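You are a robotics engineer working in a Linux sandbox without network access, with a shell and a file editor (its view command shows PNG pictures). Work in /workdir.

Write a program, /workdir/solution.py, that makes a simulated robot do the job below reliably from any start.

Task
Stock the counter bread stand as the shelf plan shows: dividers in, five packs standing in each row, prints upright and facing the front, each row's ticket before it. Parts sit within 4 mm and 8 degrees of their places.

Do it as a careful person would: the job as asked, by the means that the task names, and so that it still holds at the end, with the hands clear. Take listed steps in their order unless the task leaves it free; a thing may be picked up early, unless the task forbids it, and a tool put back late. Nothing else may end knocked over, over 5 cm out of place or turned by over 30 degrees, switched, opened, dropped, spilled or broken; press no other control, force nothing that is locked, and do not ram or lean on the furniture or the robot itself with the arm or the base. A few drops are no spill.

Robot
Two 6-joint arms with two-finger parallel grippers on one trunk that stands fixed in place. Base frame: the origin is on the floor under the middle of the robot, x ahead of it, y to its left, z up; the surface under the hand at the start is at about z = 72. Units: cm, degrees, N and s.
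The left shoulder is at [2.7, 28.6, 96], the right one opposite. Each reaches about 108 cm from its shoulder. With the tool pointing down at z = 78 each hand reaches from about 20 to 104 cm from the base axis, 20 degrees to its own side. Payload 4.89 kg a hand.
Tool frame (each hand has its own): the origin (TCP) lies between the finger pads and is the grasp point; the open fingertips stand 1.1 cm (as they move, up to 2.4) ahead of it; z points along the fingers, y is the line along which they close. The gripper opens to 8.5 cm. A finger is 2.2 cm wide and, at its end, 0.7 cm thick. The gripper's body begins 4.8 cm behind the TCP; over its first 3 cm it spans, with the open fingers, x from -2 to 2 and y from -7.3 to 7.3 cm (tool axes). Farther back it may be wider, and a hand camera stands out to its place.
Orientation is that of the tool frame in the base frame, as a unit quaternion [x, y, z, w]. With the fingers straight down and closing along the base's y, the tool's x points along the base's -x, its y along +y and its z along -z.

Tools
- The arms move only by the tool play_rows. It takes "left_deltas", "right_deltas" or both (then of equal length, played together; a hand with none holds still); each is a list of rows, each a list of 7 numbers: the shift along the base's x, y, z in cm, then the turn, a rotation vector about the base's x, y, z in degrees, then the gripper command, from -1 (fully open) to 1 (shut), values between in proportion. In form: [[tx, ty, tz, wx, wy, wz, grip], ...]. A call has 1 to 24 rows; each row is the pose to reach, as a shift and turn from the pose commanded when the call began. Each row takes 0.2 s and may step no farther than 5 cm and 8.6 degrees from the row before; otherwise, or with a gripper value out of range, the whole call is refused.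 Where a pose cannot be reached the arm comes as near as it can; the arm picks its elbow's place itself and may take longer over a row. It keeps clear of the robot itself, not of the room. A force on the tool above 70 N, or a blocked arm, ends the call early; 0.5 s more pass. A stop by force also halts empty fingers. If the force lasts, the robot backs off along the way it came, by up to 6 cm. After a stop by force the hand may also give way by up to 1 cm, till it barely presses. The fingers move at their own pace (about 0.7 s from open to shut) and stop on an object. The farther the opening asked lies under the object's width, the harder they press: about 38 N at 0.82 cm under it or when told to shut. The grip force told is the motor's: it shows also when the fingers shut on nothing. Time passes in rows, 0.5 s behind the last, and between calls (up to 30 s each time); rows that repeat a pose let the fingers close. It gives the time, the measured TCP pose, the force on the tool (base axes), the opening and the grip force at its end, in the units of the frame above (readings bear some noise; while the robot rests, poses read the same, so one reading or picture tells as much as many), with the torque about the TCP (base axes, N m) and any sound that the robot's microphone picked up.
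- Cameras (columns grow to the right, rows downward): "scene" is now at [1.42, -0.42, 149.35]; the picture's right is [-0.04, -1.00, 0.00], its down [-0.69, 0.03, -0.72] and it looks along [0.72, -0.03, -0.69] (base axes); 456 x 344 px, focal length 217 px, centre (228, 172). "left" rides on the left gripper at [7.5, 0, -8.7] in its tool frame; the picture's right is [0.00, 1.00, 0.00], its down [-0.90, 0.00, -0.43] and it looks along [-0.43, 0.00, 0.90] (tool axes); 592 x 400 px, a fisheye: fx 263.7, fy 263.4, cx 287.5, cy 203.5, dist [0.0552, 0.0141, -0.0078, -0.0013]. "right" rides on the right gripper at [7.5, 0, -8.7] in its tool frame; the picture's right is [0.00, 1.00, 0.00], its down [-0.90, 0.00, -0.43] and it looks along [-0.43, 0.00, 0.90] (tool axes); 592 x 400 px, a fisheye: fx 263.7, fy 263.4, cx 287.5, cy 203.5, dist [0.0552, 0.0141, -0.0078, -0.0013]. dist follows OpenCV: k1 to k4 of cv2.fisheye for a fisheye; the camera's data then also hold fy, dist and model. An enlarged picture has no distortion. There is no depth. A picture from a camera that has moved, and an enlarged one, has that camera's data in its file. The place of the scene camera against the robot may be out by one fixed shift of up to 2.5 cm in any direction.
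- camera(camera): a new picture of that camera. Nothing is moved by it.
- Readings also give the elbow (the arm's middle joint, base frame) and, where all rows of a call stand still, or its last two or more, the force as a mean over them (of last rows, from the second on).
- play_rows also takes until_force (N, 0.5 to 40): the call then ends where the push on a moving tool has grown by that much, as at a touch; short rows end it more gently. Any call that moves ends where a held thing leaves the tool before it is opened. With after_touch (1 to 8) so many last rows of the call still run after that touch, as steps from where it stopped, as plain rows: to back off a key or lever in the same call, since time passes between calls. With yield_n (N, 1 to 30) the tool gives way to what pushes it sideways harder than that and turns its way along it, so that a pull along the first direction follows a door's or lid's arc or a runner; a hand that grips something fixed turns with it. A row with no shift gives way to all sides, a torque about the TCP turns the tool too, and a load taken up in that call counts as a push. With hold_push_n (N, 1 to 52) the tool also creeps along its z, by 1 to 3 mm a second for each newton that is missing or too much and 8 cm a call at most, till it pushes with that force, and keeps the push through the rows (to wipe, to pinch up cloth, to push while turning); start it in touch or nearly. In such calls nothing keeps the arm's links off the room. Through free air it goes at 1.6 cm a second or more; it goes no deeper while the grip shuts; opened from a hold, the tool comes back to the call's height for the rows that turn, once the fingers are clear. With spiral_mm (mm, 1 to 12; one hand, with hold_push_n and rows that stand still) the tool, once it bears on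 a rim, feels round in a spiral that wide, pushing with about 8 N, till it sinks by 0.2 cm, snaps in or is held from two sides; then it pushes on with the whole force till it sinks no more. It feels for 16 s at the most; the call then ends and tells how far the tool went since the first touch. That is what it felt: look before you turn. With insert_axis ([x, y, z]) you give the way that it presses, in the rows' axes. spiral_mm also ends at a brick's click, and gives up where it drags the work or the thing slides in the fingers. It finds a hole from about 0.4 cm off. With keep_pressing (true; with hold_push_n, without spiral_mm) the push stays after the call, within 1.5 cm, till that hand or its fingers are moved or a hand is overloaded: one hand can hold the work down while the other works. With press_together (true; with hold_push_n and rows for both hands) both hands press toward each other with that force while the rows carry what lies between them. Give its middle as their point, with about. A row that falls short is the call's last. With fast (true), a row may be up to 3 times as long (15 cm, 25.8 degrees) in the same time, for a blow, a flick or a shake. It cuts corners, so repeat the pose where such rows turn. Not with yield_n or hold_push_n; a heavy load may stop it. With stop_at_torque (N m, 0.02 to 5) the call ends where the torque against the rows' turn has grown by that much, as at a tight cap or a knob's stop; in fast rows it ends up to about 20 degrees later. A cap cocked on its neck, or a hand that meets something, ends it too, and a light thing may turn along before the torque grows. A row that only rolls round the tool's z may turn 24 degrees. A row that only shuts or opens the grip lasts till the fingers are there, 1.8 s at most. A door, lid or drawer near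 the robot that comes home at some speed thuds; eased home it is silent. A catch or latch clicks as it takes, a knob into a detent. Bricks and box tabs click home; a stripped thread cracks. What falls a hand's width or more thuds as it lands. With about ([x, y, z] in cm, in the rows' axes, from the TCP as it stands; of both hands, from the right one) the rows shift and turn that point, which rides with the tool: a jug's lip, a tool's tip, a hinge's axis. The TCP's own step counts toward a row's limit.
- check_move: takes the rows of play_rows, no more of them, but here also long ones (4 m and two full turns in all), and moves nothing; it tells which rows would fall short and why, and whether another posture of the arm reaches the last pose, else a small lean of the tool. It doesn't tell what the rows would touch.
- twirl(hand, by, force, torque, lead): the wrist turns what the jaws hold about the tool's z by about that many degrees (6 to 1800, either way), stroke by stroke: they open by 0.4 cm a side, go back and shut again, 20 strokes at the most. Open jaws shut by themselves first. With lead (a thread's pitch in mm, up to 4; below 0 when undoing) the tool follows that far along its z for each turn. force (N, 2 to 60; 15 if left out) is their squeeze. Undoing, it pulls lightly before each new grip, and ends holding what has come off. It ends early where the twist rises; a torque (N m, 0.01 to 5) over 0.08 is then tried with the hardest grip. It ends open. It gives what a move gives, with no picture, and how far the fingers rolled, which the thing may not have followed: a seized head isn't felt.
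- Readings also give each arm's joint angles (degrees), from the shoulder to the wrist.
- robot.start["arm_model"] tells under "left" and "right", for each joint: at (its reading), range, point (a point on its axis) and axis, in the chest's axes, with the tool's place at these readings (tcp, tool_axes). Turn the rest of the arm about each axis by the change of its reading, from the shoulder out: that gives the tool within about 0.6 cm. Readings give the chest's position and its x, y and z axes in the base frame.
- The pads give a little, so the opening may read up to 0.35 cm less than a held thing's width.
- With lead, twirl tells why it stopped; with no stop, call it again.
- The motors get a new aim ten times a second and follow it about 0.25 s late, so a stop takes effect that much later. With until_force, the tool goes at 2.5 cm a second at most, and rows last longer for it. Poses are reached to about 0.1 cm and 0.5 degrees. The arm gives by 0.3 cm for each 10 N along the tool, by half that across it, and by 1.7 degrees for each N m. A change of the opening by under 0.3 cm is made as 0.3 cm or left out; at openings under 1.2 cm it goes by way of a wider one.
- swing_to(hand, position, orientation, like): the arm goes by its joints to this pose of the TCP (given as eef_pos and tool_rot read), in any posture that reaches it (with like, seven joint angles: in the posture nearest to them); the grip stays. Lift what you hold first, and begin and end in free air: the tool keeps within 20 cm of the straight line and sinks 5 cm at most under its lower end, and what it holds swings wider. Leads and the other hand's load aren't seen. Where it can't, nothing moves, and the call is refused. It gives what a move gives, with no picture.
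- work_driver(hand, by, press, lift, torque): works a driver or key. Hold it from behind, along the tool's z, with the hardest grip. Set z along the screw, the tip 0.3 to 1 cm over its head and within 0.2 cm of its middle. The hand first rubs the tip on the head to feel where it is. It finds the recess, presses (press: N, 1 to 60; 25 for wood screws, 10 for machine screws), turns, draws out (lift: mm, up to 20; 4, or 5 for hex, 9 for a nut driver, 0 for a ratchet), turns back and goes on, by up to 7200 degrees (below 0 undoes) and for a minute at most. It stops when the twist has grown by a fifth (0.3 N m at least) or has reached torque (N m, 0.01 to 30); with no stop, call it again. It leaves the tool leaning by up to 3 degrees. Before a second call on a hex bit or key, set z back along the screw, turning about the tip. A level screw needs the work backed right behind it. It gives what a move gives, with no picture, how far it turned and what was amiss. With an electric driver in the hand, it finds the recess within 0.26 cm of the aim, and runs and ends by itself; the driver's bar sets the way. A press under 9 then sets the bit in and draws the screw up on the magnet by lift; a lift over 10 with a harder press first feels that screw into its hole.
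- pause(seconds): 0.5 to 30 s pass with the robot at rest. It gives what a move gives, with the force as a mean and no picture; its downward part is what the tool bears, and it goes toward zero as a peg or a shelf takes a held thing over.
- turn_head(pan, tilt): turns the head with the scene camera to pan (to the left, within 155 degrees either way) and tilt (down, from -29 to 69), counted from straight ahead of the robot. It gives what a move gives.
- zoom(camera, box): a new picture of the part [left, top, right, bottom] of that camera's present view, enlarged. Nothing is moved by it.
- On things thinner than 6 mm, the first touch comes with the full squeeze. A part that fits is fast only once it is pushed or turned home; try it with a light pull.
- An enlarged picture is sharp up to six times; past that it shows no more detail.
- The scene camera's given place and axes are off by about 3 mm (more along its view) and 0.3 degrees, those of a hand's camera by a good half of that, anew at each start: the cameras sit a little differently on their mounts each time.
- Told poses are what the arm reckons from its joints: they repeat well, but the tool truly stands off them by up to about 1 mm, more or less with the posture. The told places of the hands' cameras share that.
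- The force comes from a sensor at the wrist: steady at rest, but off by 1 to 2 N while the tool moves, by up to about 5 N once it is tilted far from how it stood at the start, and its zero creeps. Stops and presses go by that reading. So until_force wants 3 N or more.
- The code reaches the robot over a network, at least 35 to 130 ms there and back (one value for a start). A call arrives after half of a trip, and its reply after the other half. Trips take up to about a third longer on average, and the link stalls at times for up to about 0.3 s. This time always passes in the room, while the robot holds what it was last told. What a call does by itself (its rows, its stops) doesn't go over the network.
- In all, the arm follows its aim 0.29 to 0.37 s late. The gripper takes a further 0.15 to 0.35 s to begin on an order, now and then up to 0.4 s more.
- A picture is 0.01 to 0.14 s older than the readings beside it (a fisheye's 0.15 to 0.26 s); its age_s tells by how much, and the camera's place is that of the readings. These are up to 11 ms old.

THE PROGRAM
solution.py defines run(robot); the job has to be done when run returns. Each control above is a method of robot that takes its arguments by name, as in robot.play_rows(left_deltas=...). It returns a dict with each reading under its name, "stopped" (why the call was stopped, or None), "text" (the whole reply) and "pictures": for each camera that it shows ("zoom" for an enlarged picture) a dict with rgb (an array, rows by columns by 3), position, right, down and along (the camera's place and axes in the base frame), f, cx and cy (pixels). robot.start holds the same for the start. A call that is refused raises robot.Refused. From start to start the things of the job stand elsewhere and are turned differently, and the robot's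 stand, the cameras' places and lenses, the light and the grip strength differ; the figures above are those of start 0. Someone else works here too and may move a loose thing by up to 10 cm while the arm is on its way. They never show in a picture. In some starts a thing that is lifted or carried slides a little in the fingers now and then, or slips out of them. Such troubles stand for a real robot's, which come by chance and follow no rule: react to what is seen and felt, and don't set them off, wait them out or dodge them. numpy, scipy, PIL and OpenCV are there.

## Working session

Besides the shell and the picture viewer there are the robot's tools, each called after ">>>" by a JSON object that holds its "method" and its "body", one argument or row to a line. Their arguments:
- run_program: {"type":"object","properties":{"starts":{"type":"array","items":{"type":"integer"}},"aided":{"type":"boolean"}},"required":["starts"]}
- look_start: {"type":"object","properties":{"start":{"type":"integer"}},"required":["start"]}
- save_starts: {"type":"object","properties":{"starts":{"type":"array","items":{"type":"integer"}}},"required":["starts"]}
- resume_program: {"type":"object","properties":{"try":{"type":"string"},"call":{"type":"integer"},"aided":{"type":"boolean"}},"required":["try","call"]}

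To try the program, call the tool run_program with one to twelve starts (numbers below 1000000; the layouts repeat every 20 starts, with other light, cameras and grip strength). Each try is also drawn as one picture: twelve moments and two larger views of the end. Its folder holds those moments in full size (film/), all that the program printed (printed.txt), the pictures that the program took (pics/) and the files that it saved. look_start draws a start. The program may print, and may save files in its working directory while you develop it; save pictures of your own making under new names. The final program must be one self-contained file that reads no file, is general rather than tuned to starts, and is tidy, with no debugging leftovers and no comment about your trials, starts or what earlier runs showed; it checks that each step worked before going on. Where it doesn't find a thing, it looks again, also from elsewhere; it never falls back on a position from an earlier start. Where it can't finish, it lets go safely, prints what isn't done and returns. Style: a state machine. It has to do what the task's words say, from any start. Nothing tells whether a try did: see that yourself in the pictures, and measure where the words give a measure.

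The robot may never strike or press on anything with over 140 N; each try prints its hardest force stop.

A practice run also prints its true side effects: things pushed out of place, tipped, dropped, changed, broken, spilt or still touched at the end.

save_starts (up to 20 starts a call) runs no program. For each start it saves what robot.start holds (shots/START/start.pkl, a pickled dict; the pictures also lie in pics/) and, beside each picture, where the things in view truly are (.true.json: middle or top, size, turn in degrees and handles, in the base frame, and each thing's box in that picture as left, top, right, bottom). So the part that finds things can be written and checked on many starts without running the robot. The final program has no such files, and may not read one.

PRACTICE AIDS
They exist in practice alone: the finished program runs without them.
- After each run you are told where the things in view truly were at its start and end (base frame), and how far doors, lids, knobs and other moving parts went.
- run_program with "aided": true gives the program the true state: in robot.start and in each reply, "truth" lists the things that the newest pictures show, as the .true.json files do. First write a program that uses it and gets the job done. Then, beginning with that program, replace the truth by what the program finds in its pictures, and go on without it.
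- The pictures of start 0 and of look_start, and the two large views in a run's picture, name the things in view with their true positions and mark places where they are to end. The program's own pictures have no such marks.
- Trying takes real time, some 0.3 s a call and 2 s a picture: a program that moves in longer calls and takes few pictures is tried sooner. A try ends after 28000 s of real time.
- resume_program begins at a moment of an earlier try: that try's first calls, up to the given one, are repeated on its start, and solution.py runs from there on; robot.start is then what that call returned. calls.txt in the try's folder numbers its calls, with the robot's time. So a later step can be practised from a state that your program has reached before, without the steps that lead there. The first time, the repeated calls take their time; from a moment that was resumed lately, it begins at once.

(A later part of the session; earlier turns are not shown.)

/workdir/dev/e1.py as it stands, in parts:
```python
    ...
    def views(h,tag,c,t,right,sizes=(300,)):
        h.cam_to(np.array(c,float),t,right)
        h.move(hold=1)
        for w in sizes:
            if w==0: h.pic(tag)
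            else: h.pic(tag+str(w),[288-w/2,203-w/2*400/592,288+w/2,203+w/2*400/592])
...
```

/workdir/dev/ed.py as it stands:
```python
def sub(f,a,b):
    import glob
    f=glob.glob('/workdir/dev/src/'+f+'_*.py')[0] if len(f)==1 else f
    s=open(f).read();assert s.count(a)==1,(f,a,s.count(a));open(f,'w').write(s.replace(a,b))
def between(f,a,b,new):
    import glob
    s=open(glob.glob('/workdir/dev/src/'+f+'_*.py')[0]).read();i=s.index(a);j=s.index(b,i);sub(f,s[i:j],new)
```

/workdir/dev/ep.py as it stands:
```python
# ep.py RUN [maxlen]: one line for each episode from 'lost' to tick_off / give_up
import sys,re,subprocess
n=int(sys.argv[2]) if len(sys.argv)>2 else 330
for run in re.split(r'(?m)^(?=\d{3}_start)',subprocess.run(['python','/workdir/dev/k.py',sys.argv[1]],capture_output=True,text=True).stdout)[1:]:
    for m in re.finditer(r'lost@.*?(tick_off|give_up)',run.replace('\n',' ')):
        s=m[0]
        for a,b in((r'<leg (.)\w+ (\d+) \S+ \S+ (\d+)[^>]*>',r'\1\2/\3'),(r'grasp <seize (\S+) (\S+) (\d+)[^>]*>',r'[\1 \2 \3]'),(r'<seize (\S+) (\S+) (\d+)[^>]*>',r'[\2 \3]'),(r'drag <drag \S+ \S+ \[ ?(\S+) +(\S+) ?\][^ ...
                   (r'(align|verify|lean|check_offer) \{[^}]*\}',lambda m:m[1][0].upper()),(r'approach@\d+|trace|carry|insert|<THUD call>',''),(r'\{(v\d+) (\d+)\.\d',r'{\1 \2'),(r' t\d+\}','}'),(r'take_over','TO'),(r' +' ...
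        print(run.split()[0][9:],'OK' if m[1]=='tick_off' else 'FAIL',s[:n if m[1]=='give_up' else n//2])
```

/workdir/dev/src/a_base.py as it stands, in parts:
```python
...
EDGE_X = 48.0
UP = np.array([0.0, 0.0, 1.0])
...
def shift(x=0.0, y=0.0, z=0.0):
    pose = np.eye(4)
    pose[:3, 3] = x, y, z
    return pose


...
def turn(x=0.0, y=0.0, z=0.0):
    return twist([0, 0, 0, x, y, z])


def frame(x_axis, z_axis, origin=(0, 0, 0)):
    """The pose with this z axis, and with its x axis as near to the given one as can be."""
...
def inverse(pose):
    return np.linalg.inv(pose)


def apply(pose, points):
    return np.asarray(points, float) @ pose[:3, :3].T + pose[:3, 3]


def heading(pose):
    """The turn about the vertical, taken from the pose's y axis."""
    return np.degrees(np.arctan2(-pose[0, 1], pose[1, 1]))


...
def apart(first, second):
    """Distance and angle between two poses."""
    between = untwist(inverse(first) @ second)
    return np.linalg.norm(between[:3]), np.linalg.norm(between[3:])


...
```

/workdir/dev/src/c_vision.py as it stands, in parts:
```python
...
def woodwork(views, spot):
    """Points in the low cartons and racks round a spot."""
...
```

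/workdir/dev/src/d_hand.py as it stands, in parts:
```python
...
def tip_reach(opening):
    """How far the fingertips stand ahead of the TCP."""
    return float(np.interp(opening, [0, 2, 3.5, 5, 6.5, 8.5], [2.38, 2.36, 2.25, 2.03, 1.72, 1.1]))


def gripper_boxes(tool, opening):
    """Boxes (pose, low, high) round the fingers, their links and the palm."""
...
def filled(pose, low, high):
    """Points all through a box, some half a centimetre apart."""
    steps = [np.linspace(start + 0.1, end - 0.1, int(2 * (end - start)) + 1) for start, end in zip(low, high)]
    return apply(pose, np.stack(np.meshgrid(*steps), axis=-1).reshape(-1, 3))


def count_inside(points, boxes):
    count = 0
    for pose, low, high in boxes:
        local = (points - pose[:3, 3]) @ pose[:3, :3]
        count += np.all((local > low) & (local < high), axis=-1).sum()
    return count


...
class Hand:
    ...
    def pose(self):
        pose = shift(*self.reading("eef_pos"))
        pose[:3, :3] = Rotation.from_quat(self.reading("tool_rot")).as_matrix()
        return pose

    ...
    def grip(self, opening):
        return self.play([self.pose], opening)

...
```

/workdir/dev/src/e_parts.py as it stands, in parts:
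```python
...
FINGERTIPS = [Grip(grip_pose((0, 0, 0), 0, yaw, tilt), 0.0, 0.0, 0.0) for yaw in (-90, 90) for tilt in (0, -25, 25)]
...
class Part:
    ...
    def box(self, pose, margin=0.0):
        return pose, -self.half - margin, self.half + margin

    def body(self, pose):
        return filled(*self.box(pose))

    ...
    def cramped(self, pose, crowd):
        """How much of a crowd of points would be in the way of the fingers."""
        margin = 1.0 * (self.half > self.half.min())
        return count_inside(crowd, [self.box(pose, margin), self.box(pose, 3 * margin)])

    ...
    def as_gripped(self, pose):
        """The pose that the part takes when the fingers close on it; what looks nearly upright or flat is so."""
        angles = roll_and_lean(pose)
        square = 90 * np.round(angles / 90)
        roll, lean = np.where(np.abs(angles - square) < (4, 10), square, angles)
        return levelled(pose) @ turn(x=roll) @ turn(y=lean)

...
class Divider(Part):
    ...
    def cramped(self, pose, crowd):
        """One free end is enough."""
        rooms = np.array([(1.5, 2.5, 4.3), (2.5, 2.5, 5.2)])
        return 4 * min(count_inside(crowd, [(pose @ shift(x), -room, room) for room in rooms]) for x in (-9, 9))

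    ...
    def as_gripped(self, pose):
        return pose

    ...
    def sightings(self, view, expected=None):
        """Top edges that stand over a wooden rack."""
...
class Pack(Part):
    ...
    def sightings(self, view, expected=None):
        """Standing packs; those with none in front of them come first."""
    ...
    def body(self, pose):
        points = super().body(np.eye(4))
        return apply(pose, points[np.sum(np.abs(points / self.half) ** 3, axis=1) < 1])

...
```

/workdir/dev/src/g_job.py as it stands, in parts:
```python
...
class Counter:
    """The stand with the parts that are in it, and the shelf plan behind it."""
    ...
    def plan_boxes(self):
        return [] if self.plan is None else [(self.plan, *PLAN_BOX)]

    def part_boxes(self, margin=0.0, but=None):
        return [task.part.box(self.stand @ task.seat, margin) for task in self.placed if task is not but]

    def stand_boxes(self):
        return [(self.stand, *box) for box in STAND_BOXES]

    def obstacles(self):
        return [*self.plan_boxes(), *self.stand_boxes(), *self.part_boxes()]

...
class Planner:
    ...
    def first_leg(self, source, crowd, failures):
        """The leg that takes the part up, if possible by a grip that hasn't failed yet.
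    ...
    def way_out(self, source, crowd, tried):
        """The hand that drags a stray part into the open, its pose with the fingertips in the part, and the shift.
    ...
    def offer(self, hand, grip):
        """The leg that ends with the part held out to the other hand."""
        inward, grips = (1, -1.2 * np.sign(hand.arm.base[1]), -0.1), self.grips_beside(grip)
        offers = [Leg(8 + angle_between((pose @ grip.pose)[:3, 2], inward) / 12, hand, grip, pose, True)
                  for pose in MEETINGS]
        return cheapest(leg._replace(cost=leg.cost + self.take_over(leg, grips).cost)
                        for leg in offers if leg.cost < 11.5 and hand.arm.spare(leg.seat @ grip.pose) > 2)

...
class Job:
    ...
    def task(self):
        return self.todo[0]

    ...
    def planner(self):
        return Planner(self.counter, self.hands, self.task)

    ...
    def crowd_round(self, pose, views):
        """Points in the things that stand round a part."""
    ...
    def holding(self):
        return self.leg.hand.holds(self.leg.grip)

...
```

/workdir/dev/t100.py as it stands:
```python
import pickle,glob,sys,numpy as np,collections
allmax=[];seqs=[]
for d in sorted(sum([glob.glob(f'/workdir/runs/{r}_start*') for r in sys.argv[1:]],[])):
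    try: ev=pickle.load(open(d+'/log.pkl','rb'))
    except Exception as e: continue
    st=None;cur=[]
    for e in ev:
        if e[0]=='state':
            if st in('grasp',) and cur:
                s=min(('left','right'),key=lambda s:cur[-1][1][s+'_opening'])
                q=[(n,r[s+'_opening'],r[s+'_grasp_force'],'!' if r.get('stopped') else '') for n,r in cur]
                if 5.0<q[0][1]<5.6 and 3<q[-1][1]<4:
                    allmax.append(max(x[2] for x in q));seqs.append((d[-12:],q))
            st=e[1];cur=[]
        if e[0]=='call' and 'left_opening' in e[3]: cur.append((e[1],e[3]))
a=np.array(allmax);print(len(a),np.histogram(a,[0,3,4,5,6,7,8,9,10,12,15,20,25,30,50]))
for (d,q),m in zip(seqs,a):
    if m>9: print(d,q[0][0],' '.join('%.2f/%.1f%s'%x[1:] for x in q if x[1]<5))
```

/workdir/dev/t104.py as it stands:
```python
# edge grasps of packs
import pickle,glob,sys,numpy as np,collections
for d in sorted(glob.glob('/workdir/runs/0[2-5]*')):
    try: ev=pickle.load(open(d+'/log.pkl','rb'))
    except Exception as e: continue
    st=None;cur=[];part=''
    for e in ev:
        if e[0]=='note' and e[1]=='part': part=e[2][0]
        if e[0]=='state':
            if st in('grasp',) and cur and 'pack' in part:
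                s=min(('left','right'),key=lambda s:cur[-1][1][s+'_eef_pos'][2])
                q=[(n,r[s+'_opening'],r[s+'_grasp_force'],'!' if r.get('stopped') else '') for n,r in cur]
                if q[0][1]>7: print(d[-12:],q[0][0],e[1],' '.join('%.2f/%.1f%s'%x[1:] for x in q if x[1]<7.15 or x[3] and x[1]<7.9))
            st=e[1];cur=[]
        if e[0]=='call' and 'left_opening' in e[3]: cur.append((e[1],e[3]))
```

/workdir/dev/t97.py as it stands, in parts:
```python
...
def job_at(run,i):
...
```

```bash
cd /workdir/dev; cp -r src bak/src062; python t100.py 062; python ep.py '062*' 400 | cut -c1-420; python t104.py | grep 062_
```

```text
87 (array([ 0,  1, 12, 19, 25, 11,  8,  6,  1,  1,  1,  0,  1,  1]), array([ 0,  3,  4,  5,  6,  7,  8,  9, 10, 12, 15, 20, 25, 30, 50]))
/062_start12 458 3.31/12.1 3.89/0.1 3.37/5.1
s/062_start3 584 3.43/9.7 3.88/0.0 3.84/1.8! 3.91/0.0 3.47/3.3 3.91/0.0 3.43/6.0
s/062_start4 267 3.53/9.1 3.84/0.0 3.53/9.5 3.84/0.1 3.43/36.7 3.91/0.2 3.43/36.1 3.91/0.1 3.53/3.0
s/062_start4 315 3.48/9.4 3.91/0.0 3.53/5.9
s/062_start4 558 3.29/29.0 3.91/0.0 3.41/8.4
s/062_start4 673 3.53/15.6 3.84/0.1 3.65/9.1 3.84/0.1 3.67/6.5
s/062_start9 240 3.47/9.3 3.86/0.1 4.29/0.1 3.86/0.1 3.47/4.3 3.94/0.1 3.43/6.9
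s/062_start9 287 3.51/10.5 3.82/0.0 3.55/5.4
s/062_start9 314 3.47/9.5 3.86/0.1 3.47/4.2 3.94/0.0 3.43/6.7
12 OK lost@97 {v19 96 (5,0,4) r-2,-92 y6 e0.1} D(-2,-0) {v22 94 (3,-0,4) r-2,-94 y5 e0.1} r37/0 [0.0 6.61 4] C TO [3.53 5] A V L tick_off
12 OK lost@282 {v53 69 (-4,1,5) r14,-94 y41} {v56 79 (-4,1,5) r14,-94 y42} D(1,-1) {v59 84 (-4,0,5) r13,-89 y43} D(-0,-1) {v62 87 (-4,0,5) r10,-82 y53} D(2,-1) {v65 88 (-4,0,5) r10,-82 y52} r32/17 [1.05 6.6
12 OK lost@509 {v99 54 (-2,11,9) r-4,-52 y-2 e0.3} l2/24 [0.71 3.4 6] A V L L L tick_off
2 OK lost@121 {v24 62 (-3,-12,5) r19,-85 y31 e0.4} {v27 80 (-4,-12,5) r19,-88 y34 e0.4} r37/0 [0.0 6.61 5] C TO [3.53 5] A V L L L tick_off
2 OK lost@335 {v64 54 (4,1,4) r3,83 y94} {v67 91 (4,0,4) r-1,85 y84} D(-2,0) {v70 93 (2,0,4) r3,88 y87} D(-0,-2) {v73 94 (2,-2,4) r2,92 y85} D(-1,0) {v76 95 (1,-2,4) r-1,86 y85} l25/11 [0.49 6.61 4] C TO [
2 OK lost@480 {v91 34 (-0,25,4) r17,-97 y22 e0.3} {v94 43 (-0,24,4) r19,-104 y23 e0.3} l37/0 [0.0 6.47 5] C TO [3.44 5] A V L L tick_off
3 OK lost@96 {v20 86 (4,-13,4) r-0,-92 y-90 e0.3} D(-1,2) {v23 90 (2,-14,4) r-2,-90 y-91 e0.1} D(1,0) {v26 101 (1,-13,4) r-1,-92 y-90 e0.2} D(1,-1) {v29 102 (2,-12,4) r-1,-91 y-90 e0.2} r37/14 [0.71 6.56 4
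3 OK lost@404 {v74 74 (-18,-4,2) r-3,-82 y13} {v77 85 (-18,-4,2) r-3,-84 y14} D(-2,-1) {v80 83 (-17,-5,2) r-3,-87 y14} D(1,0) {v83 85 (-17,-4,2) r-3,-82 y14} D(1,0) {v86 86 (-17,-3,1) r-2,-83 y14} l32/23 g
3 FAIL lost@685 {v133 59 (-13,-3,3) r-2,-88 y-4 e0.2} D(-1,3) {v136 63 (-16,-4,3) r2,-67 y7 e0.3} D(-1,3) {v139 65 (-16,-4,2) r-2,-84 y5 e0.2} D(0,2) {v142 60 (-18,-4,2) r-0,-81 y6 e0.1} l41/7 grasp {v145 63 (-19,-4,2) r-2,-82 y6 e0.2} D(-1,1) {v148 59 (-19,-5,2) r-2,-84 y6 e0.1} l41/7 grasp {v151 68 (-19,-5,2) r-2,-83 y6 e0.2} D(-1,0) {v154 59 (-18,-6,2) r-2,-82 y6 e0.2} l41/10 grasp {v157 60 (-18,-6,2)
4 OK lost@168 {v31 57 (1,-0,5) r-2,-118 y-26 e0.2} D(-0,1) {v34 82 (0,-0,5) r-14,-88 y-39 e0.3} l34/0 [0.0 6.29 1] C TO [3.48 8] A V l12/0 {v40 1 (-7,-13,6) r-0,-1 y-0 e0.4} [0.0 3.48 6] A back_out A back_
4 OK lost@386 {v68 91 (1,-13,4) r-5,-85 y4} D(-0,1) {v71 91 (-0,-13,4) r-4,-84 y3} r41/0 [0.0 6.55 6] C TO [3.53 4] A V L tick_off
4 OK lost@588 {v104 66 (-18,-5,2) r1,-89 y-121 e0.3} {v107 71 (-18,-5,2) r4,-86 y-119 e0.2} l41/0 [0.0 6.6 5] C TO [3.53 7] A V L tick_off
5 OK lost@178 {v35 104 (-2,0,4) r1,97 y179 e0.3} r25/0 [0.0 6.55 7] C TO [3.51 6] A V L tick_off
5 OK lost@280 {v54 22 (-1,3,9) r-5,-160 y-162} {v57 33 (-1,3,9) r-4,-163 y-163} D(1,-2) {v60 113 (-1,0,4) r-1,95 y-110} D(-1,-0) {v63 112 (-2,0,4) r-1,96 y-110} D(-1,-1) {v66 116 (-2,-0,4) r-1,97 y-111} r2
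5 OK lost@536 {v104 54 (-7,0,7) r24,-58 y10 e0.3} r0/0 [0.0 3.36 4] A revise <revised 2.07 3.06 [-5.82 0. 5.7> V {v109 46 (-7,0,6) r-0,-38 y-1 e0.2} r0/3 [0.0 3.39 5] A V L tick_off
9 OK lost@123 {v24 90 (6,-1,5) r-20,86 y82 e0.3} r20/1 [0.0 6.36 6] lost@143 {v27 95 (4,-0,4) r-1,88 y84 e0.4} D(-2,-1) {v30 100 (2,-1,4) r0,87 y86 e0.3} D(-1,1) {v33 99 (2,-1,4) r-0,87 y84 e0.3} D(-0,1) {
9 OK lost@347 {v63 96 (4,1,4) r-1,78 y85} {v66 107 (4,1,4) r1,94 y92} D(-2,-2) {v69 111 (3,-1,4) r0,94 y94} D(-2,1) {v72 108 (1,-0,4) r-0,94 y94} D(-1,0) {v75 108 (-0,-1,4) r1,93 y94} l25/13 grasp {v78 111
9 FAIL lost@593 {v112 47 (-1,-1,6) r-15,-80 y24 e0.2} D(-1,1) {v115 53 (-2,0,4) r-2,-89 y1 e0.2} D(-3,0) {v118 56 (-5,0,4) r-0,-85 y-1 e0.2} D(-1,0) {v121 56 (-5,0,4) r-1,-88 y-1 e0.3} l32/11 [0.0 6.32 1] lost@656 {v124 53 (-5,0,4) r-2,-90 y-3 e0.2} l32/13 [0.0 7.1 7] lost@672 {v127 48 (-5,-0,4) r-4,-89 y-0 e0.2} l32/11 [0.0 7.06 7] lost@690 {v130 53 (-5,-0,4) r-4,-90 y-1 e0.3} l32/11 [0.0 7.06 7] lost@7
```

```bash
cd /workdir/dev; python ep.py '062_start3' 3000 | sed -n 2,3p; python ep.py '062_start9' 3000 | sed -n 3p; python ep.py '062_start4' 3000 | sed -n 1p; grep -n -B25 -m1 "^give_up" ../runs/062_start3/res.txt | cut -c1-200; cat v.py
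```

```text
3 OK lost@404 {v74 74 (-18,-4,2) r-3,-82 y13} {v77 85 (-18,-4,2) r-3,-84 y14} D(-2,-1) {v80 83 (-17,-5,2) r-3,-87 y14} D(1,0) {v83 85 (-17,-4,2) r-3,-82 y14} D(1,0) {v86 86 (-17,-3,1) r-2,-83 y14} l32/23 grasp {v89 86 (-17,-4,2) r-2,-82 y14} D(1,0) {v92 82 (-18,-3,2) r-3,-83 y14} l34/27 grasp {v95 84 (-18,-3,2) r-3,-81 y14} D(1,0) {v98 86 (-18,-2,2) r-3,-81 y14} l32/33 grasp {v101 87 (-18,-2,2) r-3,-82 y15} D(-0,-1) {v104 82 (-17,-2,2) r-3,-84 y14} l9/0 {v105 1 (-29,-4,4) r-0,17 y97} [0.0 3.47 6] A V L tick_off
3 FAIL lost@685 {v133 59 (-13,-3,3) r-2,-88 y-4 e0.2} D(-1,3) {v136 63 (-16,-4,3) r2,-67 y7 e0.3} D(-1,3) {v139 65 (-16,-4,2) r-2,-84 y5 e0.2} D(0,2) {v142 60 (-18,-4,2) r-0,-81 y6 e0.1} l41/7 grasp {v145 63 (-19,-4,2) r-2,-82 y6 e0.2} D(-1,1) {v148 59 (-19,-5,2) r-2,-84 y6 e0.1} l41/7 grasp {v151 68 (-19,-5,2) r-2,-83 y6 e0.2} D(-1,0) {v154 59 (-18,-6,2) r-2,-82 y6 e0.2} l41/10 grasp {v157 60 (-18,-6,2) r-2,-82 y6 e0.2} D(-5,0) {v160 60 (-17,-11,2) r-2,-84 y8 e0.2} l9/0 {v161 1 (-48,3,4) r-0,14 y92 e0.2} give_up
9 FAIL lost@593 {v112 47 (-1,-1,6) r-15,-80 y24 e0.2} D(-1,1) {v115 53 (-2,0,4) r-2,-89 y1 e0.2} D(-3,0) {v118 56 (-5,0,4) r-0,-85 y-1 e0.2} D(-1,0) {v121 56 (-5,0,4) r-1,-88 y-1 e0.3} l32/11 [0.0 6.32 1] lost@656 {v124 53 (-5,0,4) r-2,-90 y-3 e0.2} l32/13 [0.0 7.1 7] lost@672 {v127 48 (-5,-0,4) r-4,-89 y-0 e0.2} l32/11 [0.0 7.06 7] lost@690 {v130 53 (-5,-0,4) r-4,-90 y-1 e0.3} l32/11 [0.0 7.06 7] lost@708 {v133 53 (-5,-0,4) r-2,-91 y1 e0.2} r41/12 [0.0 7.06 7] lost@725 {v136 57 (-5,-0,4) r-3,-90 y-1 e0.2} r41/12 [0.0 7.06 7] lost@742 {v139 61 (-5,-0,4) r-2,-90 y0 e0.2} l32/12 [0.0 7.06 6] lost@758 {v142 45 (-5,-0,4) r-2,-87 y-0 e0.2} r41/12 [0.0 6.98 8] lost@773 {v145 56 (-5,-0,4) r-2,-89 y-1 e0.2} give_up
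4 OK lost@168 {v31 57 (1,-0,5) r-2,-118 y-26 e0.2} D(-0,1) {v34 82 (0,-0,5) r-14,-88 y-39 e0.3} l34/0 [0.0 6.29 1] C TO [3.48 8] A V l12/0 {v40 1 (-7,-13,6) r-0,-1 y-0 e0.4} [0.0 3.48 6] A back_out A back_out A V L tick_off
605-   STOP call 589 stopped in row 1 (left hand): the held thing left the tool;  ([92.41, 29.9, 77.9], [-0.3, -0.2, 0.2]) TRUE [  8.7  -12.31   5.7 ] y-1 t74 h[74.0, 81.4]
606-   seize 0.0 3.43 6.0 [-0.3 -0.1  0.4]
607-carry pink pack 10 call 593 t 1629.7
608-align pink pack 10 call 595 t 1636.2
609-   view 114
610-   stand 0.85 [ 0.04 -0.01  0.02  0.33]
611-   part pink pack 0.6 at [-2.99  1.06 14.21] roll,lean [ 0.1 -2.7] yaw 0.2 
612-enter pink pack 10 call 596 t 1636.2
613-insert pink pack 10 call 597 t 1639.3
614-   STOP call 599 stopped in row 3 (left hand): the force on the tool changed  ([70.38, 6.72, 79.92], [-0.3, -0.2, 0.3]) 
615-   in [0.11 0.62 0.02] [-0.3 -0.2  0.3] TRUE [  8.69 -12.31   5.7 ] y-1 t74 h[74.0, 81.4]
616-release pink pack 10 call 599 t 1646.4
617-verify pink pack 10 call 601 t 1651.5
618-   view 115
619-   stand 0.79 [ 0.01 -0.21 -0.    0.26]
620-   part pink pack 0.86 at [ -3.31 -12.38   5.71] roll,lean [ 0.1 -1.7] yaw 0.9 
621-judge pink pack 10 call 602 t 1651.5
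622-lean pink pack 10 call 602 t 1651.5
623-   view 116
624-   stand 0.72 [ 0.05 -0.16  0.01  0.18]
625-   part pink pack 0.8 at [ -2.25 -12.49   5.71] roll,lean [-0.5 20.5] yaw 1.3 
626-judge pink pack 10 call 608 t 1663.7
627-tick_off pink pack 10 call 608 t 1663.7
628-choose pink pack 11 call 608 t 1663.7
629-approach pink pack 11 call 608 t 1663.7
630:give_up pink pack 11 call 608 t 1663.7
exec(open('/workdir/dev/h.py').read())
R=Run(sys.argv[1]);sc=float(sys.argv[2]);ims=[]
for i in map(int,sys.argv[3:]):
    v=R.view(i);it=[]
    for tag,a in R.notes(i):
        if tag=='stand': it.append((STAND,a[1]))
        if tag=='part':
            n=a[0].split();P=Divider() if n[0]=='divider' else {'pack':Pack,'ticket':Ticket}[n[1]](n[0]);it+=[(s,a[2]) for s in P.shapes]
    im=overlay(v,it if not os.environ.get('RAW') else [],sc);cv2.putText(im,f'{i} {v.state}',(5,20),0,.6,(255,0,255),2);ims.append(im)
mont(ims,min(len(ims),int(os.environ.get('C',3))))
```

```bash
cd /workdir/dev; python v.py 062_start3 0.75 85 141 147
```

```text
(no output)
```

View /tmp/m.png

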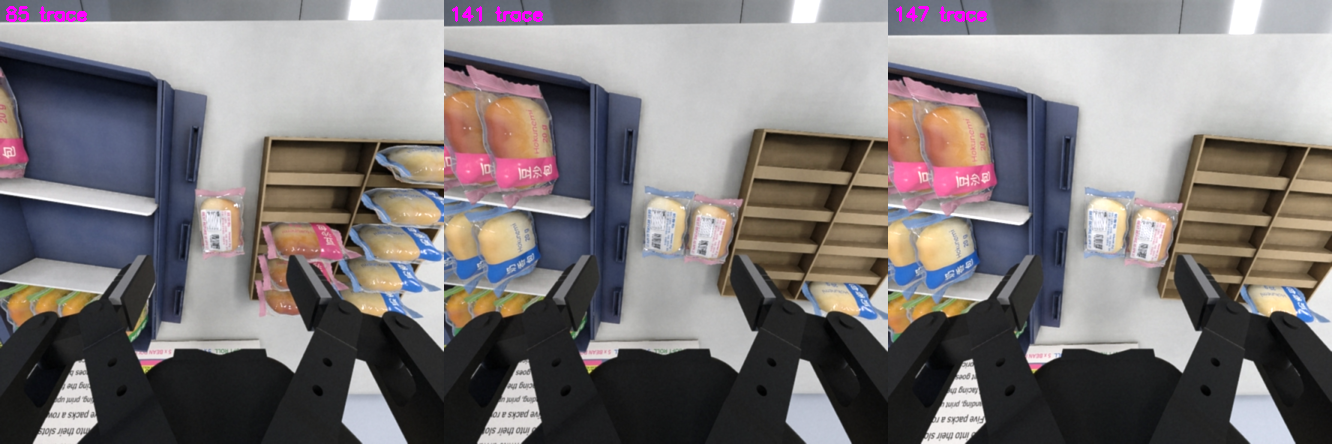

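```bash
cd /workdir/dev; PYTHONPATH=. python - <<'E'
from ed import sub, between
between('g','    def way_out(self','    def offer(self','''    def way_out(self, source, crowd, tried):
        """The hand that drags a stray part into the open, its pose with the fingertips in the part, and the shift.

        The more spots have been tried in vain, the more it seeks room, and the less it minds the distance."""
        part, ways = self.part, [(np.inf, None, None, None)]
        top = part.body(source)[:, 2].max() - source[2, 3]
        walls = np.concatenate([filled(*box) for box in self.obstacles])
        walls, crowd = walls[walls[:, 2] > source[2, 3] - 0.5], crowd[crowd[:, 2] > source[2, 3] - top]
        for angle in range(0, 360, 15):
            spot = frame(source[:3, part.half.argmax()], UP, source[:3, 3]) @ turn(z=angle) @ shift(x=-part.half[2] / 2)
            holds = {hold: cost + count_inside(crowd, gripper_boxes(shift(z=top) @ spot @ hold[1].pose, 0.0)) / 6
                     for hold, cost in self.holds([shift(z=top) @ spot], FINGERTIPS, 0.6).items()}
            bumps = 0
            for distance in (1, 2, 3, 5, 8, 12, 16) if holds else ():
                way, (hand, grip) = shift(*(distance * spot[:3, 0])), min(holds, key=holds.get)
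                moved = part.as_gripped(way @ source)
                bumps += count_inside(crowd, [part.box(moved, -0.15)]) / 40 + count_inside(walls, [part.box(moved, -0.15)]) / 10
                cost = holds[hand, grip] + distance / 2 + bumps + max(EDGE_X + 7 - moved[0, 3], 0)
                cost += 5 * sum(np.linalg.norm(moved[:3, 3] - other) < 1.5 for other in tried)
                if cost + 8 < min(ways, key=lambda way: way[0])[0] or DEBUG:
                    leg = self.first_leg(moved, crowd, collections.Counter())
                    tightness = leg.touches / 2 + part.cramped(moved, crowd) / 150 + 15 * (leg.cost == np.inf)
                    if DEBUG: DEBUG.append((angle, distance, holds[hand, grip], bumps, leg.cost, leg.touches, part.cramped(moved, crowd), way))
                    ways.append((cost + min(leg.cost, 20) + (1 + len(tried)) * tightness, hand, spot @ grip.pose, way))
        return min(ways, key=lambda way: way[0])[1:]

''')
E
cat > t108.py <<'E'
__name__='x';exec(open('/workdir/dev/t97.py').read())
DEBUG=[0]
run,i=sys.argv[1],int(sys.argv[2]);job,V=job_at(run,i);S=job.counter.stand;pl=job.planner();t=time.time()
h,tool,w=pl.way_out(job.seen,job.crowd,[]);print(len(job.crowd),time.time()-t,(S[:3,:3].T@w[:3,3])[:2])
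for a,g in itertools.groupby(DEBUG[1:],key=lambda x:x[0]):
    g=list(g);print((S[:3,:3].T@g[0][-1][:3,3])[:2].round(1),'%.0f'%g[0][2],*['b%.0f %.0f/%.0f c%d'%x[3:7] for x in g],sep=' | ')
E
python t108.py 062_start3 86 & python t108.py 062_start3 142 > /tmp/o2; wait; cat /tmp/o2
```

```text
24960 15.030672311782837 [-3.88 15.52]
[-0.2  1. ] | 0 | b0 17/32 c992 | b0 18/37 c948 | b0 20/50 c942 | b0 25/82 c905 | b0 16/24 c758 | b0 19/41 c482 | b0 12/6 c290
[-0.5  0.9] | 0 | b0 19/47 c1038 | b0 19/44 c1050 | b0 26/84 c1164 | b2 48/215 c1428 | b8 26/84 c1569 | b14 17/34 c1385 | b18 17/37 c1015
[-0.7  0.7] | 0 | b0 19/41 c1078 | b0 20/51 c1280 | b1 28/98 c1549 | b9 58/280 c2119 | b22 57/270 c2870 | b40 20/51 c2827 | b53 16/27 c1875
[-0.9  0.5] | 0 | b0 20/47 c1179 | b0 23/69 c1500 | b5 28/95 c1898 | b17 57/273 c2844 | b42 86/445 c4222 | b70 37/151 c4280 | b83 19/46 c2201
[-1.   0.3] | 0 | b0 20/52 c1251 | b1 23/70 c1708 | b8 26/84 c2201 | b24 41/176 c3459 | b60 65/322 c5119 | b96 68/340 c5054 | b106 40/167 c2813
[-1.  0.] | 0 | b0 20/49 c1293 | b2 22/62 c1829 | b10 23/73 c2462 | b30 27/93 c3885 | b70 28/96 c5620 | b105 23/61 c5046 | b113 20/47 c2357
[-1.  -0.2] | 0 | b0 20/48 c1293 | b2 22/63 c1855 | b11 21/61 c2495 | b32 21/61 c3997 | b75 18/37 c5871 | b110 21/61 c5238 | b117 21/62 c2304
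[-0.9 -0.5] | 0 | b0 20/48 c1300 | b2 21/61 c1843 | b9 21/62 c2471 | b29 21/60 c3855 | b70 20/48 c5810 | b107 21/61 c5631 | b116 21/61 c2727
[-0.7 -0.7] | 0 | b0 20/47 c1265 | b1 22/62 c1721 | b6 21/61 c2233 | b22 21/60 c3408 | b55 22/64 c5112 | b88 18/36 c4900 | b101 21/62 c2414
[-0.5 -0.9] | 0 | b0 17/32 c1184 | b0 21/62 c1551 | b2 21/61 c1952 | b12 21/61 c2747 | b34 21/61 c3698 | b60 17/32 c3500 | b76 11/0 c2385
[-0.3 -1. ] | 0 | b0 17/34 c1153 | b0 20/49 c1354 | b0 22/60 c1608 | b4 21/62 c2116 | b13 21/61 c2373 | b26 12/6 c2175 | b35 11/0 c1625
[-0. -1.] | 0 | b0 16/23 c1117 | b0 18/36 c1232 | b0 18/36 c1340 | b0 20/51 c1531 | b0 22/65 c1598 | b3 14/10 c1254 | b4 11/0 c686
[ 0.2 -1. ] | 0 | b0 16/23 c1136 | b1 24/74 c1264 | b2 21/55 c1390 | b6 14/14 c1602 | b16 17/32 c1851 | b27 22/61 c1746 | b35 18/37 c1430
[ 0.5 -0.9] | 0 | b0 24/71 c1152 | b2 21/52 c1317 | b6 17/33 c1515 | b15 16/28 c1997 | b34 24/74 c3148 | b98 24/75 c4367 | b172 23/71 c4156
[ 0.7 -0.7] | 0 | b0 20/48 c1167 | b2 17/33 c1370 | b7 17/32 c1729 | b21 17/29 c2860 | b75 23/71 c4910 | b198 27/91 c7047 | b341 26/84 c7253
[ 0.9 -0.5] | 0 | b0 20/47 c1186 | b2 18/40 c1478 | b9 21/55 c2048 | b32 30/106 c3685 | b128 24/74 c6142 | b280 26/83 c8735 | b420 39/167 c9578
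[ 1.  -0.3] | 0 | b1 19/41 c1187 | b3 19/37 c1567 | b12 25/76 c2294 | b47 31/112 c4207 | b155 24/69 c6975 | b309 26/86 c9432 | b449 28/96 c8845
[ 1. -0.] | 0 | b1 18/38 c1170 | b4 19/35 c1599 | b15 29/102 c2362 | b55 31/109 c4344 | b174 36/146 c7189 | b322 51/234 c9675 | b459 inf/0 c7461
[1.  0.2] | 0 | b1 19/38 c1141 | b4 19/47 c1553 | b15 24/75 c2254 | b53 30/111 c4139 | b169 27/92 c6962 | b319 42/182 c9651 | b450 29/100 c7232
[0.9 0.5] | 0 | b0 19/37 c1113 | b3 18/44 c1435 | b13 18/36 c2004 | b39 30/108 c3640 | b140 24/78 c6236 | b299 26/86 c9220 | b454 inf/0 c8207
[0.7 0.7] | 0 | b0 inf/0 c1086 | b2 18/41 c1262 | b9 17/31 c1672 | b26 30/109 c2824 | b88 23/69 c5075 | b218 29/101 c8081 | b397 inf/0 c9512
[0.5 0.9] | 0 | b0 inf/0 c1048 | b1 18/39 c1101 | b4 18/39 c1315 | b17 16/27 c1938 | b38 30/106 c3481 | b112 35/139 c5803 | b254 inf/0 c8067
[0.3 1. ] | 0 | b0 18/40 c991 | b0 inf/0 c971 | b1 inf/0 c1016 | b6 18/39 c1255 | b15 17/30 c1768 | b28 inf/0 c2683 | b55 inf/0 c3641
[0. 1.] | 0 | b0 18/35 c995 | b0 19/44 c918 | b0 19/46 c889 | b0 19/44 c809 | b0 15/16 c704 | b0 13/10 c573 | b0 18/35 c586
25262 5.380217790603638 [-0.63 -0.77]
[-0.1  1. ] | 0 | b0 inf/0 c471 | b0 inf/0 c435 | b1 inf/0 c399 | b1 inf/0 c351 | b1 inf/0 c186 | b1 inf/0 c49 | b1 inf/0 c0
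[-0.4  0.9] | 0 | b0 inf/0 c409 | b2 inf/0 c369 | b4 inf/0 c321 | b5 inf/0 c292 | b6 inf/0 c170 | b6 inf/0 c121 | b6 inf/0 c75
[-0.6  0.8] | 0 | b1 inf/0 c393 | b4 inf/0 c366 | b6 inf/0 c371 | b8 inf/0 c436 | b10 inf/0 c615 | b10 inf/0 c948 | b12 inf/0 c865
[-0.8  0.6] | 0 | b2 14/0 c373 | b4 inf/0 c338 | b8 inf/0 c436 | b10 inf/0 c721 | b14 inf/0 c1504 | b25 inf/0 c2071 | b39 inf/0 c1560
[-0.9  0.4] | 0 | b2 14/0 c357 | b5 14/0 c376 | b9 inf/0 c516 | b13 inf/0 c1121 | b23 inf/0 c2496 | b49 inf/0 c2690 | b63 inf/0 c2095
[-1.   0.2] | 0 | b2 13/0 c373 | b5 13/0 c391 | b9 14/4 c561 | b15 23/60 c1381 | b31 inf/0 c2911 | b58 inf/0 c2970 | b65 inf/0 c1990
[-1.  -0.1] | 0 | b2 13/0 c388 | b5 13/0 c416 | b9 13/1 c591 | b15 23/62 c1486 | b32 23/55 c2953 | b55 14/7 c2920 | b57 23/59 c1670
[-0.9 -0.4] | 0 | b2 13/0 c381 | b5 13/0 c391 | b9 13/0 c561 | b14 23/59 c1411 | b28 26/72 c2866 | b51 13/3 c2750 | b54 23/59 c1790
[-0.8 -0.6] | 0 | b2 13/0 c377 | b5 13/0 c376 | b9 13/0 c516 | b13 20/41 c1131 | b23 24/64 c2531 | b44 15/15 c2460 | b55 16/18 c1865
[-0.6 -0.8] | 0 | b2 13/0 c405 | b4 13/0 c354 | b7 13/0 c436 | b11 18/30 c766 | b15 19/31 c1597 | b29 16/16 c2078 | b42 13/0 c1390
[-0.4 -0.9] | 0 | b1 13/2 c449 | b4 13/0 c416 | b6 13/0 c379 | b9 17/25 c450 | b11 13/0 c723 | b11 23/58 c1063 | b16 16/15 c970
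[-0.2 -1. ] | 0 | b0 13/3 c481 | b2 14/6 c477 | b4 13/0 c440 | b6 17/26 c346 | b7 13/0 c264 | b7 13/0 c115 | b7 13/2 c175
[ 0.1 -1. ] | 0 | b0 15/10 c551 | b0 15/12 c589 | b1 15/14 c625 | b1 18/28 c624 | b1 14/0 c561 | b1 15/9 c387 | b1 15/10 c282
[ 0.4 -0.9] | 0 | b0 15/10 c596 | b0 16/13 c660 | b0 18/26 c749 | b0 16/19 c923 | b5 inf/0 c1341 | b21 18/25 c1874 | b30 31/102 c2000
[ 0.6 -0.8] | 0 | b0 15/10 c620 | b0 17/20 c755 | b0 16/17 c918 | b6 inf/0 c1540 | b23 29/92 c2849 | b99 25/72 c4483 | b186 inf/0 c4855
[ 0.8 -0.6] | 0 | b0 16/13 c639 | b0 18/26 c838 | b1 17/26 c1144 | b14 17/23 c2331 | b52 39/158 c4577 | b172 inf/0 c7188 | b344 inf/0 c8574
[ 0.9 -0.4] | 0 | b0 16/12 c660 | b0 19/34 c889 | b3 inf/0 c1382 | b18 20/40 c2849 | b99 25/69 c5578 | b248 inf/0 c8899 | b424 inf/0 c10124
[ 1.  -0.2] | 0 | b0 16/13 c670 | b0 19/33 c935 | b3 inf/0 c1511 | b19 29/89 c3234 | b114 25/68 c6166 | b283 inf/0 c9546 | b452 inf/0 c8479
[1.  0.1] | 0 | b0 17/14 c667 | b0 20/34 c923 | b4 inf/0 c1500 | b20 inf/0 c3202 | b117 inf/0 c6147 | b283 inf/0 c9422 | b432 inf/0 c7647
[0.9 0.4] | 0 | b0 16/10 c642 | b0 inf/0 c861 | b2 inf/0 c1333 | b20 inf/0 c2879 | b108 inf/0 c5694 | b258 inf/0 c8917 | b406 inf/0 c8353
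[0.8 0.6] | 0 | b0 16/7 c618 | b0 inf/0 c759 | b1 inf/0 c1077 | b17 inf/0 c2319 | b71 inf/0 c4788 | b199 inf/0 c7974 | b366 inf/0 c9651
[0.6 0.8] | 0 | b0 inf/0 c583 | b0 inf/0 c664 | b0 inf/0 c829 | b8 inf/0 c1563 | b27 inf/0 c3308 | b117 inf/0 c6112 | b269 inf/0 c8855
[0.4 0.9] | 0 | b0 inf/0 c542 | b0 inf/0 c585 | b0 inf/0 c640 | b0 inf/0 c861 | b11 inf/0 c1766 | b27 inf/0 c3265 | b85 inf/0 c4836
[0.2 1. ] | 0 | b0 inf/0 c522 | b0 inf/0 c502 | b0 inf/0 c501 | b0 inf/0 c543 | b0 inf/0 c695 | b0 inf/0 c841 | b2 inf/0 c1008
```

```bash
cd /workdir/dev; grep -n "STAND_BOXES\|SIDE_BOXES" -A2 src/b_shapes.py; PYTHONPATH=. python - <<'E'
from ed import sub, between
between('g','            bumps = 0\n','    def offer(self','''            bumps = 0
            for distance in (1, 2, 3, 5, 8, 12, 16) if holds else ():
                way, (hand, grip) = shift(*(distance * spot[:3, 0])), min(holds, key=holds.get)
                moved = part.as_gripped(way @ source)
                inner = [part.box(moved, -0.15)]
                bumps += count_inside(crowd, inner) / 40 + count_inside(walls, inner) / 10
                cost = holds[hand, grip] + distance / 2 + bumps + max(EDGE_X + 7 - moved[0, 3], 0)
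                cost += 5 * sum(np.linalg.norm(moved[:3, 3] - other) < 1.5 for other in tried)
                if cost < least:
                    leg = self.first_leg(moved, crowd, collections.Counter())
                    tightness = leg.touches / 2 + part.cramped(moved, crowd) / 120 + 15 * (leg.cost == np.inf)
                    cost += min(leg.cost, 20) + (1 + len(tried)) * tightness
                if cost < least:
                    least, best = cost, (hand, spot @ grip.pose, way)
        return best

''')
sub('g','''        part, ways = self.part, [(np.inf, None, None, None)]
''','''        part, least, best = self.part, np.inf, (None, None, None)
''')
sub('g','''        fixed = [filled(*box) for box in self.counter.obstacles()]
        points = np.concatenate([woodwork(views, pose[:3, 3]), *bodies, *fixed])
''','''        bodies += [part.body(counter.stand @ seat) for part, seat in counter.placed + 3 * counter.placed[:2]]
        bodies += 2 * [filled(*box) for box in counter.plan_boxes() + counter.stand_boxes()]
        points = np.concatenate([woodwork(views, pose[:3, 3]), *bodies])
''')
sub('g','''        """Points in the things that stand round a part."""
        kinds, view = dict.fromkeys(task.part for task in self.todo), views[len(views) // 2]
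''','''        """Points in the things that stand round a part; the hard, thin ones count several times."""
        counter, kinds, view = self.counter, dict.fromkeys(task.part for task in self.todo), views[len(views) // 2]
''')
E
cat > t99.py <<'E'
__name__='x';exec(open('/workdir/dev/t97.py').read())
def one(a):
    run,i=a;job,V=job_at(run,i);S=job.counter.stand;pl=job.planner();l0=pl.first_leg(job.seen,job.crowd,job.failures);t=time.time()
    h,tool,w=pl.way_out(job.seen,job.crowd,[]);t=time.time()-t;l=pl.first_leg(w@job.seen,job.crowd,job.failures);P=inverse(S)@job.seen
    print(run,i,job.part.name,P[:3,3].round(1),round(heading(P)),'now %.0f/%.0f'%(l0.cost,l0.touches),'->',(S[:3,:3].T@w[:3,3])[:2].round(1),'%.0f/%.0f'%(l.cost,l.touches),'%.0fs'%t,flush=True)
for i in sys.argv[2:]: one((sys.argv[1],int(i)))
E
(python t99.py 062_start9 115 118 121 27 30 33 66 75 78; python t99.py 055_start5 57;  python t99.py 062_start5 35 60 66; python t99.py 062_start4 68 71) > /tmp/o1 & (python t99.py 062_start2 67 70 76; python t99.py 062_start3 20 29 77 133 142; python t99.py 062_start12 19 22 56 65) >/tmp/o2; wait; cat /tmp/o1 /tmp/o2
```

```text
129:STAND_BOXES = [
130-    ((-13.02, -19.05, 0), (13.0, 19.05, 0.78)),
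131-    ((-9.35, -19.05, 0), (13.0, 19.05, 2.4)),
--
139:SIDE_BOXES = [((-14, y - 0.5, 0), (14, y + 0.5, 8.2)) for y in (-19, 19)]
140:STAND = Shape("slate", *(cuboid(*box) for box in STAND_BOXES))
141-SLOTS = Shape("dark", *(strip(path, y - 0.24, y + 0.24) for y in SLOT_Y
142-                        for path in ([(9.69, 2.4), (11.16, 8.0), (12.75, 8.0)], [(-9.2, 4.5), (-8.68, 4.5)])))
062_start9 115 blue pack [-2.1  0.1  4.3] 1 now inf/0 -> [-1.7 -1. ] 12/3 7s
062_start9 118 blue pack [-5.2  0.1  4.3] -1 now 16/24 -> [ 1.9 -0.6] 13/8 10s
062_start9 121 blue pack [-5.2  0.1  4.4] -1 now 16/23 -> [ 1.9 -0.6] 13/8 10s
062_start9 27 green pack [ 4.3 -0.3  4.3] 84 now 20/52 -> [-1.1 -2.8] 11/0 8s
062_start9 30 green pack [ 2.3 -1.1  4.3] 86 now 20/51 -> [-0.7 -1.9] 11/0 8s
062_start9 33 green pack [ 1.6 -0.5  4.3] 84 now 19/44 -> [-1.7 -2.4] 11/1 8s
062_start9 66 pink pack [4.1 1.3 4.2] 92 now inf/0 -> [-2.4 -4.4] 11/0 6s
062_start9 75 pink pack [-0.2 -0.6  4.2] 94 now 20/53 -> [ 1.7 -2.5] 11/0 9s
062_start9 78 pink pack [-0.2 -0.6  4.2] 94 now 21/56 -> [ 1.7 -2.5] 11/1 9s
055_start5 57 pink pack [ -4.7 -12.3   4.4] 0 now 16/24 -> [1.  0.3] 13/3 6s
062_start5 35 green pack [-2.4  0.1  4.2] 179 now 11/0 -> [ 0.9 -0.5] 11/0 8s
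062_start5 60 pink pack [-0.5  0.3  4.2] -110 now 22/41 -> [0.8 0.6] inf/0 8s
062_start5 66 pink pack [-2.  -0.3  4.1] -111 now 24/48 -> [2.7 1.2] inf/0 8s
062_start4 68 pink pack [  1.2 -12.6   4.2] 4 now inf/0 -> [-1.  -0.1] 12/1 6s
062_start4 71 pink pack [ -0.2 -12.5   4.4] 3 now 12/0 -> [-0.8 -0.5] 12/0 5s
062_start2 67 pink pack [3.8 0.3 4.5] 84 now inf/0 -> [-2.3 -1.9] 17/28 5s
062_start2 70 pink pack [1.8 0.5 4.2] 87 now inf/0 -> [-0.5 -0.8] inf/0 7s
062_start2 76 pink pack [ 0.8 -1.5  4.5] 85 now 17/29 -> [1.  0.2] 16/27 8s
062_start3 20 green pack [  3.7 -13.    4.4] -90 now 19/29 -> [-1.9 -0.5] 17/13 5s
062_start3 29 green pack [  1.9 -12.4   4. ] -90 now 22/50 -> [-0.8  2.9] 14/1 9s
062_start3 77 pink pack [-18.5  -3.9   1.6] 14 now 21/59 -> [ 0.2 16. ] 12/0 15s
062_start3 133 blue pack [-13.   -2.8   3.4] -4 now inf/0 -> [-2.7 -1.3] 14/0 4s
062_start3 142 blue pack [-18.5  -4.    1.6] 6 now 15/8 -> [-0.6 -0.8] 13/0 5s
062_start12 19 green pack [5.4 0.  4.1] 6 now inf/0 -> [-3.  -0.3] 12/0 5s
062_start12 22 green pack [ 2.9 -0.1  4.2] 5 now 12/0 -> [-0.9 -0.3] 11/0 6s
062_start12 56 pink pack [-4.4  0.5  5.3] 42 now 12/5 -> [ 0.8 -0.5] 11/1 9s
062_start12 65 pink pack [-3.8  0.1  4.8] 53 now 25/68 -> [ 2.8 -1.1] 11/0 7s
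```

```bash
cd /workdir/dev; PYTHONPATH=. python - <<'E'
from ed import sub, between
between('g','    def crowd_round(self','    def holding(self','''    def crowd_round(self, pose, views):
        """Points in the things that stand round a part; the hard, thin ones count several times."""
        def gap(points):
            return (np.abs(apply(inverse(pose), points)) - self.part.half).max(1)

        counter, kinds, view = self.counter, dict.fromkeys(task.part for task in self.todo), views[len(views) // 2]
        bodies = [kind.body(other) for kind in kinds
                  for other in self.loose[kind] or kind.sightings(view) if apart(other, pose)[0] > 3]
        bodies += [part.body(counter.stand @ seat) for part, seat in counter.placed]
        points = np.concatenate([woodwork(views, pose[:3, 3]), *bodies])
        hard = counter.plan_boxes() + 2 * counter.stand_boxes() + 2 * counter.part_boxes()[:2]
        points = np.concatenate([points[gap(points) > 0], *(filled(*box) for box in hard)])
        return points[gap(points) < 22]

''')
sub('g','''            pinched = count_inside(crowd, gripper_boxes(tool, grip.width))
''','''            jaws = (tool, (-1.2, -grip.width / 2, -3), (1.2, grip.width / 2, tip_reach(grip.width) - 1))
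            pinched = count_inside(crowd, [jaws, *gripper_boxes(tool, grip.width)])
''')
E
(python t99.py 062_start9 115 118 27 30 33 66 75; python t99.py 055_start5 57;  python t99.py 062_start5 35 60 66; python t99.py 062_start4 68 71) > /tmp/o1 & (python t99.py 062_start2 67 70 76; python t99.py 062_start3 20 29 77 133 142; python t99.py 062_start12 19 22 56 65) >/tmp/o2; wait; cat /tmp/o1 /tmp/o2; grep -n "def woodwork" -A16 src/c_vision.py; sed -n 129,139p src/b_shapes.py
```

```text
062_start9 115 blue pack [-2.1  0.1  4.3] 1 now inf/0 -> [-1.7 -1. ] 12/3 8s
062_start9 118 blue pack [-5.2  0.1  4.3] -1 now 16/24 -> [ 1.9 -0.6] 13/8 11s
062_start9 27 green pack [ 4.3 -0.3  4.3] 84 now 18/39 -> [-1.9  0.7] 18/38 9s
062_start9 30 green pack [ 2.3 -1.1  4.3] 86 now 18/38 -> [-0.8  0.6] 17/36 9s
062_start9 33 green pack [ 1.6 -0.5  4.3] 84 now 17/33 -> [-1.   0.1] 17/33 9s
062_start9 66 pink pack [4.1 1.3 4.2] 92 now inf/0 -> [-1.9 -0.6] inf/0 7s
062_start9 75 pink pack [-0.2 -0.6  4.2] 94 now 18/40 -> [0.8 0.6] inf/0 10s
055_start5 57 pink pack [ -4.7 -12.3   4.4] 0 now 16/24 -> [1.  0.3] 13/3 8s
062_start5 35 green pack [-2.4  0.1  4.2] 179 now 11/0 -> [ 0.9 -0.5] 11/0 8s
062_start5 60 pink pack [-0.5  0.3  4.2] -110 now 20/31 -> [ 2.  -0.2] 20/29 8s
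062_start5 66 pink pack [-2.  -0.3  4.1] -111 now 22/36 -> [2.7 1.2] inf/0 10s
062_start4 68 pink pack [  1.2 -12.6   4.2] 4 now inf/0 -> [-1.  -0.1] 12/1 9s
062_start4 71 pink pack [ -0.2 -12.5   4.4] 3 now 12/0 -> [-1.   0.2] 12/0 8s
062_start2 67 pink pack [3.8 0.3 4.5] 84 now inf/0 -> [-2.3 -1.9] 15/21 5s
062_start2 70 pink pack [1.8 0.5 4.2] 87 now inf/0 -> [-0.5 -0.8] inf/0 7s
062_start2 76 pink pack [ 0.8 -1.5  4.5] 85 now 16/22 -> [1.  0.2] 15/20 8s
062_start3 20 green pack [  3.7 -13.    4.4] -90 now 17/22 -> [-1.9 -0.5] 16/10 7s
062_start3 29 green pack [  1.9 -12.4   4. ] -90 now 20/39 -> [ -4.3 -15.4] 14/0 15s
062_start3 77 pink pack [-18.5  -3.9   1.6] 14 now 21/59 -> [ 0.2 16. ] 12/0 25s
062_start3 133 blue pack [-13.   -2.8   3.4] -4 now inf/0 -> [-2.7 -1.3] 14/0 6s
062_start3 142 blue pack [-18.5  -4.    1.6] 6 now 15/8 -> [-0.8  0.6] 14/2 7s
062_start12 19 green pack [5.4 0.  4.1] 6 now inf/0 -> [-3.  -0.3] 12/0 5s
062_start12 22 green pack [ 2.9 -0.1  4.2] 5 now 12/0 -> [-0.9 -0.3] 11/0 6s
062_start12 56 pink pack [-4.4  0.5  5.3] 42 now 12/5 -> [ 1.7 -1.1] 11/0 10s
062_start12 65 pink pack [-3.8  0.1  4.8] 53 now 22/51 -> [ 2.8 -1.1] 11/0 8s
309:def woodwork(views, spot):
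310-    """Points in the low cartons and racks round a spot."""
311-    tops = filled(shift(*spot[:2], TABLE_Z + 2.2), (-13, -13, -0.1), (13, 13, 0.1))
312-    votes = 0
313-    for view in views:
314-        wooden = cv2.morphologyEx(view.tint("wood"), cv2.MORPH_CLOSE, np.ones((9, 9), np.uint8))
315-        votes += np.where(sample(wooden, view.project(tops)[None])[0] > 0.3, 1, -1) * view.shows(tops)
316-    return np.concatenate([tops[votes > 0] - depth * UP for depth in (0, 0.5, 1, 1.5, 2)])
317-
318-
319-def strewn(spot, radius, count=30000):
320-    """Poses in all postures round a spot."""
321-    chance, poses = np.random.default_rng(0), np.tile(np.eye(4), (count, 1, 1))
322-    poses[:, :3, :3] = Rotation.from_quat(chance.normal(size=(count, 4))).as_matrix()
323-    poses[:, :2, 3] = spot[:2] + chance.normal(0, radius / 2, (count, 2))
324-    poses[:, 2, 3] = spot[2] + chance.uniform(-3, 6, count)
325-    return poses
STAND_BOXES = [
    ((-13.02, -19.05, 0), (13.0, 19.05, 0.78)),
    ((-9.35, -19.05, 0), (13.0, 19.05, 2.4)),
    ((-9.3, -19.05, 0), (-8.68, 19.05, 4.58)),
    ((-8.65, 18.75, 0), (13.0, 19.07, 6.75)),
    ((-8.65, -19.07, 0), (13.0, -18.75, 6.75)),
    ((11.16, -18.75, 0), (13.0, 18.75, 8.0)),
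    ((12.75, -19.07, 0), (13.0, 19.07, 8.0)),
    *(((-12.72, y - 3.2, 0), (-11.6, y + 3.2, 1.83)) for y in ROW_Y),
]
SIDE_BOXES = [((-14, y - 0.5, 0), (14, y + 0.5, 8.2)) for y in (-19, 19)]
```

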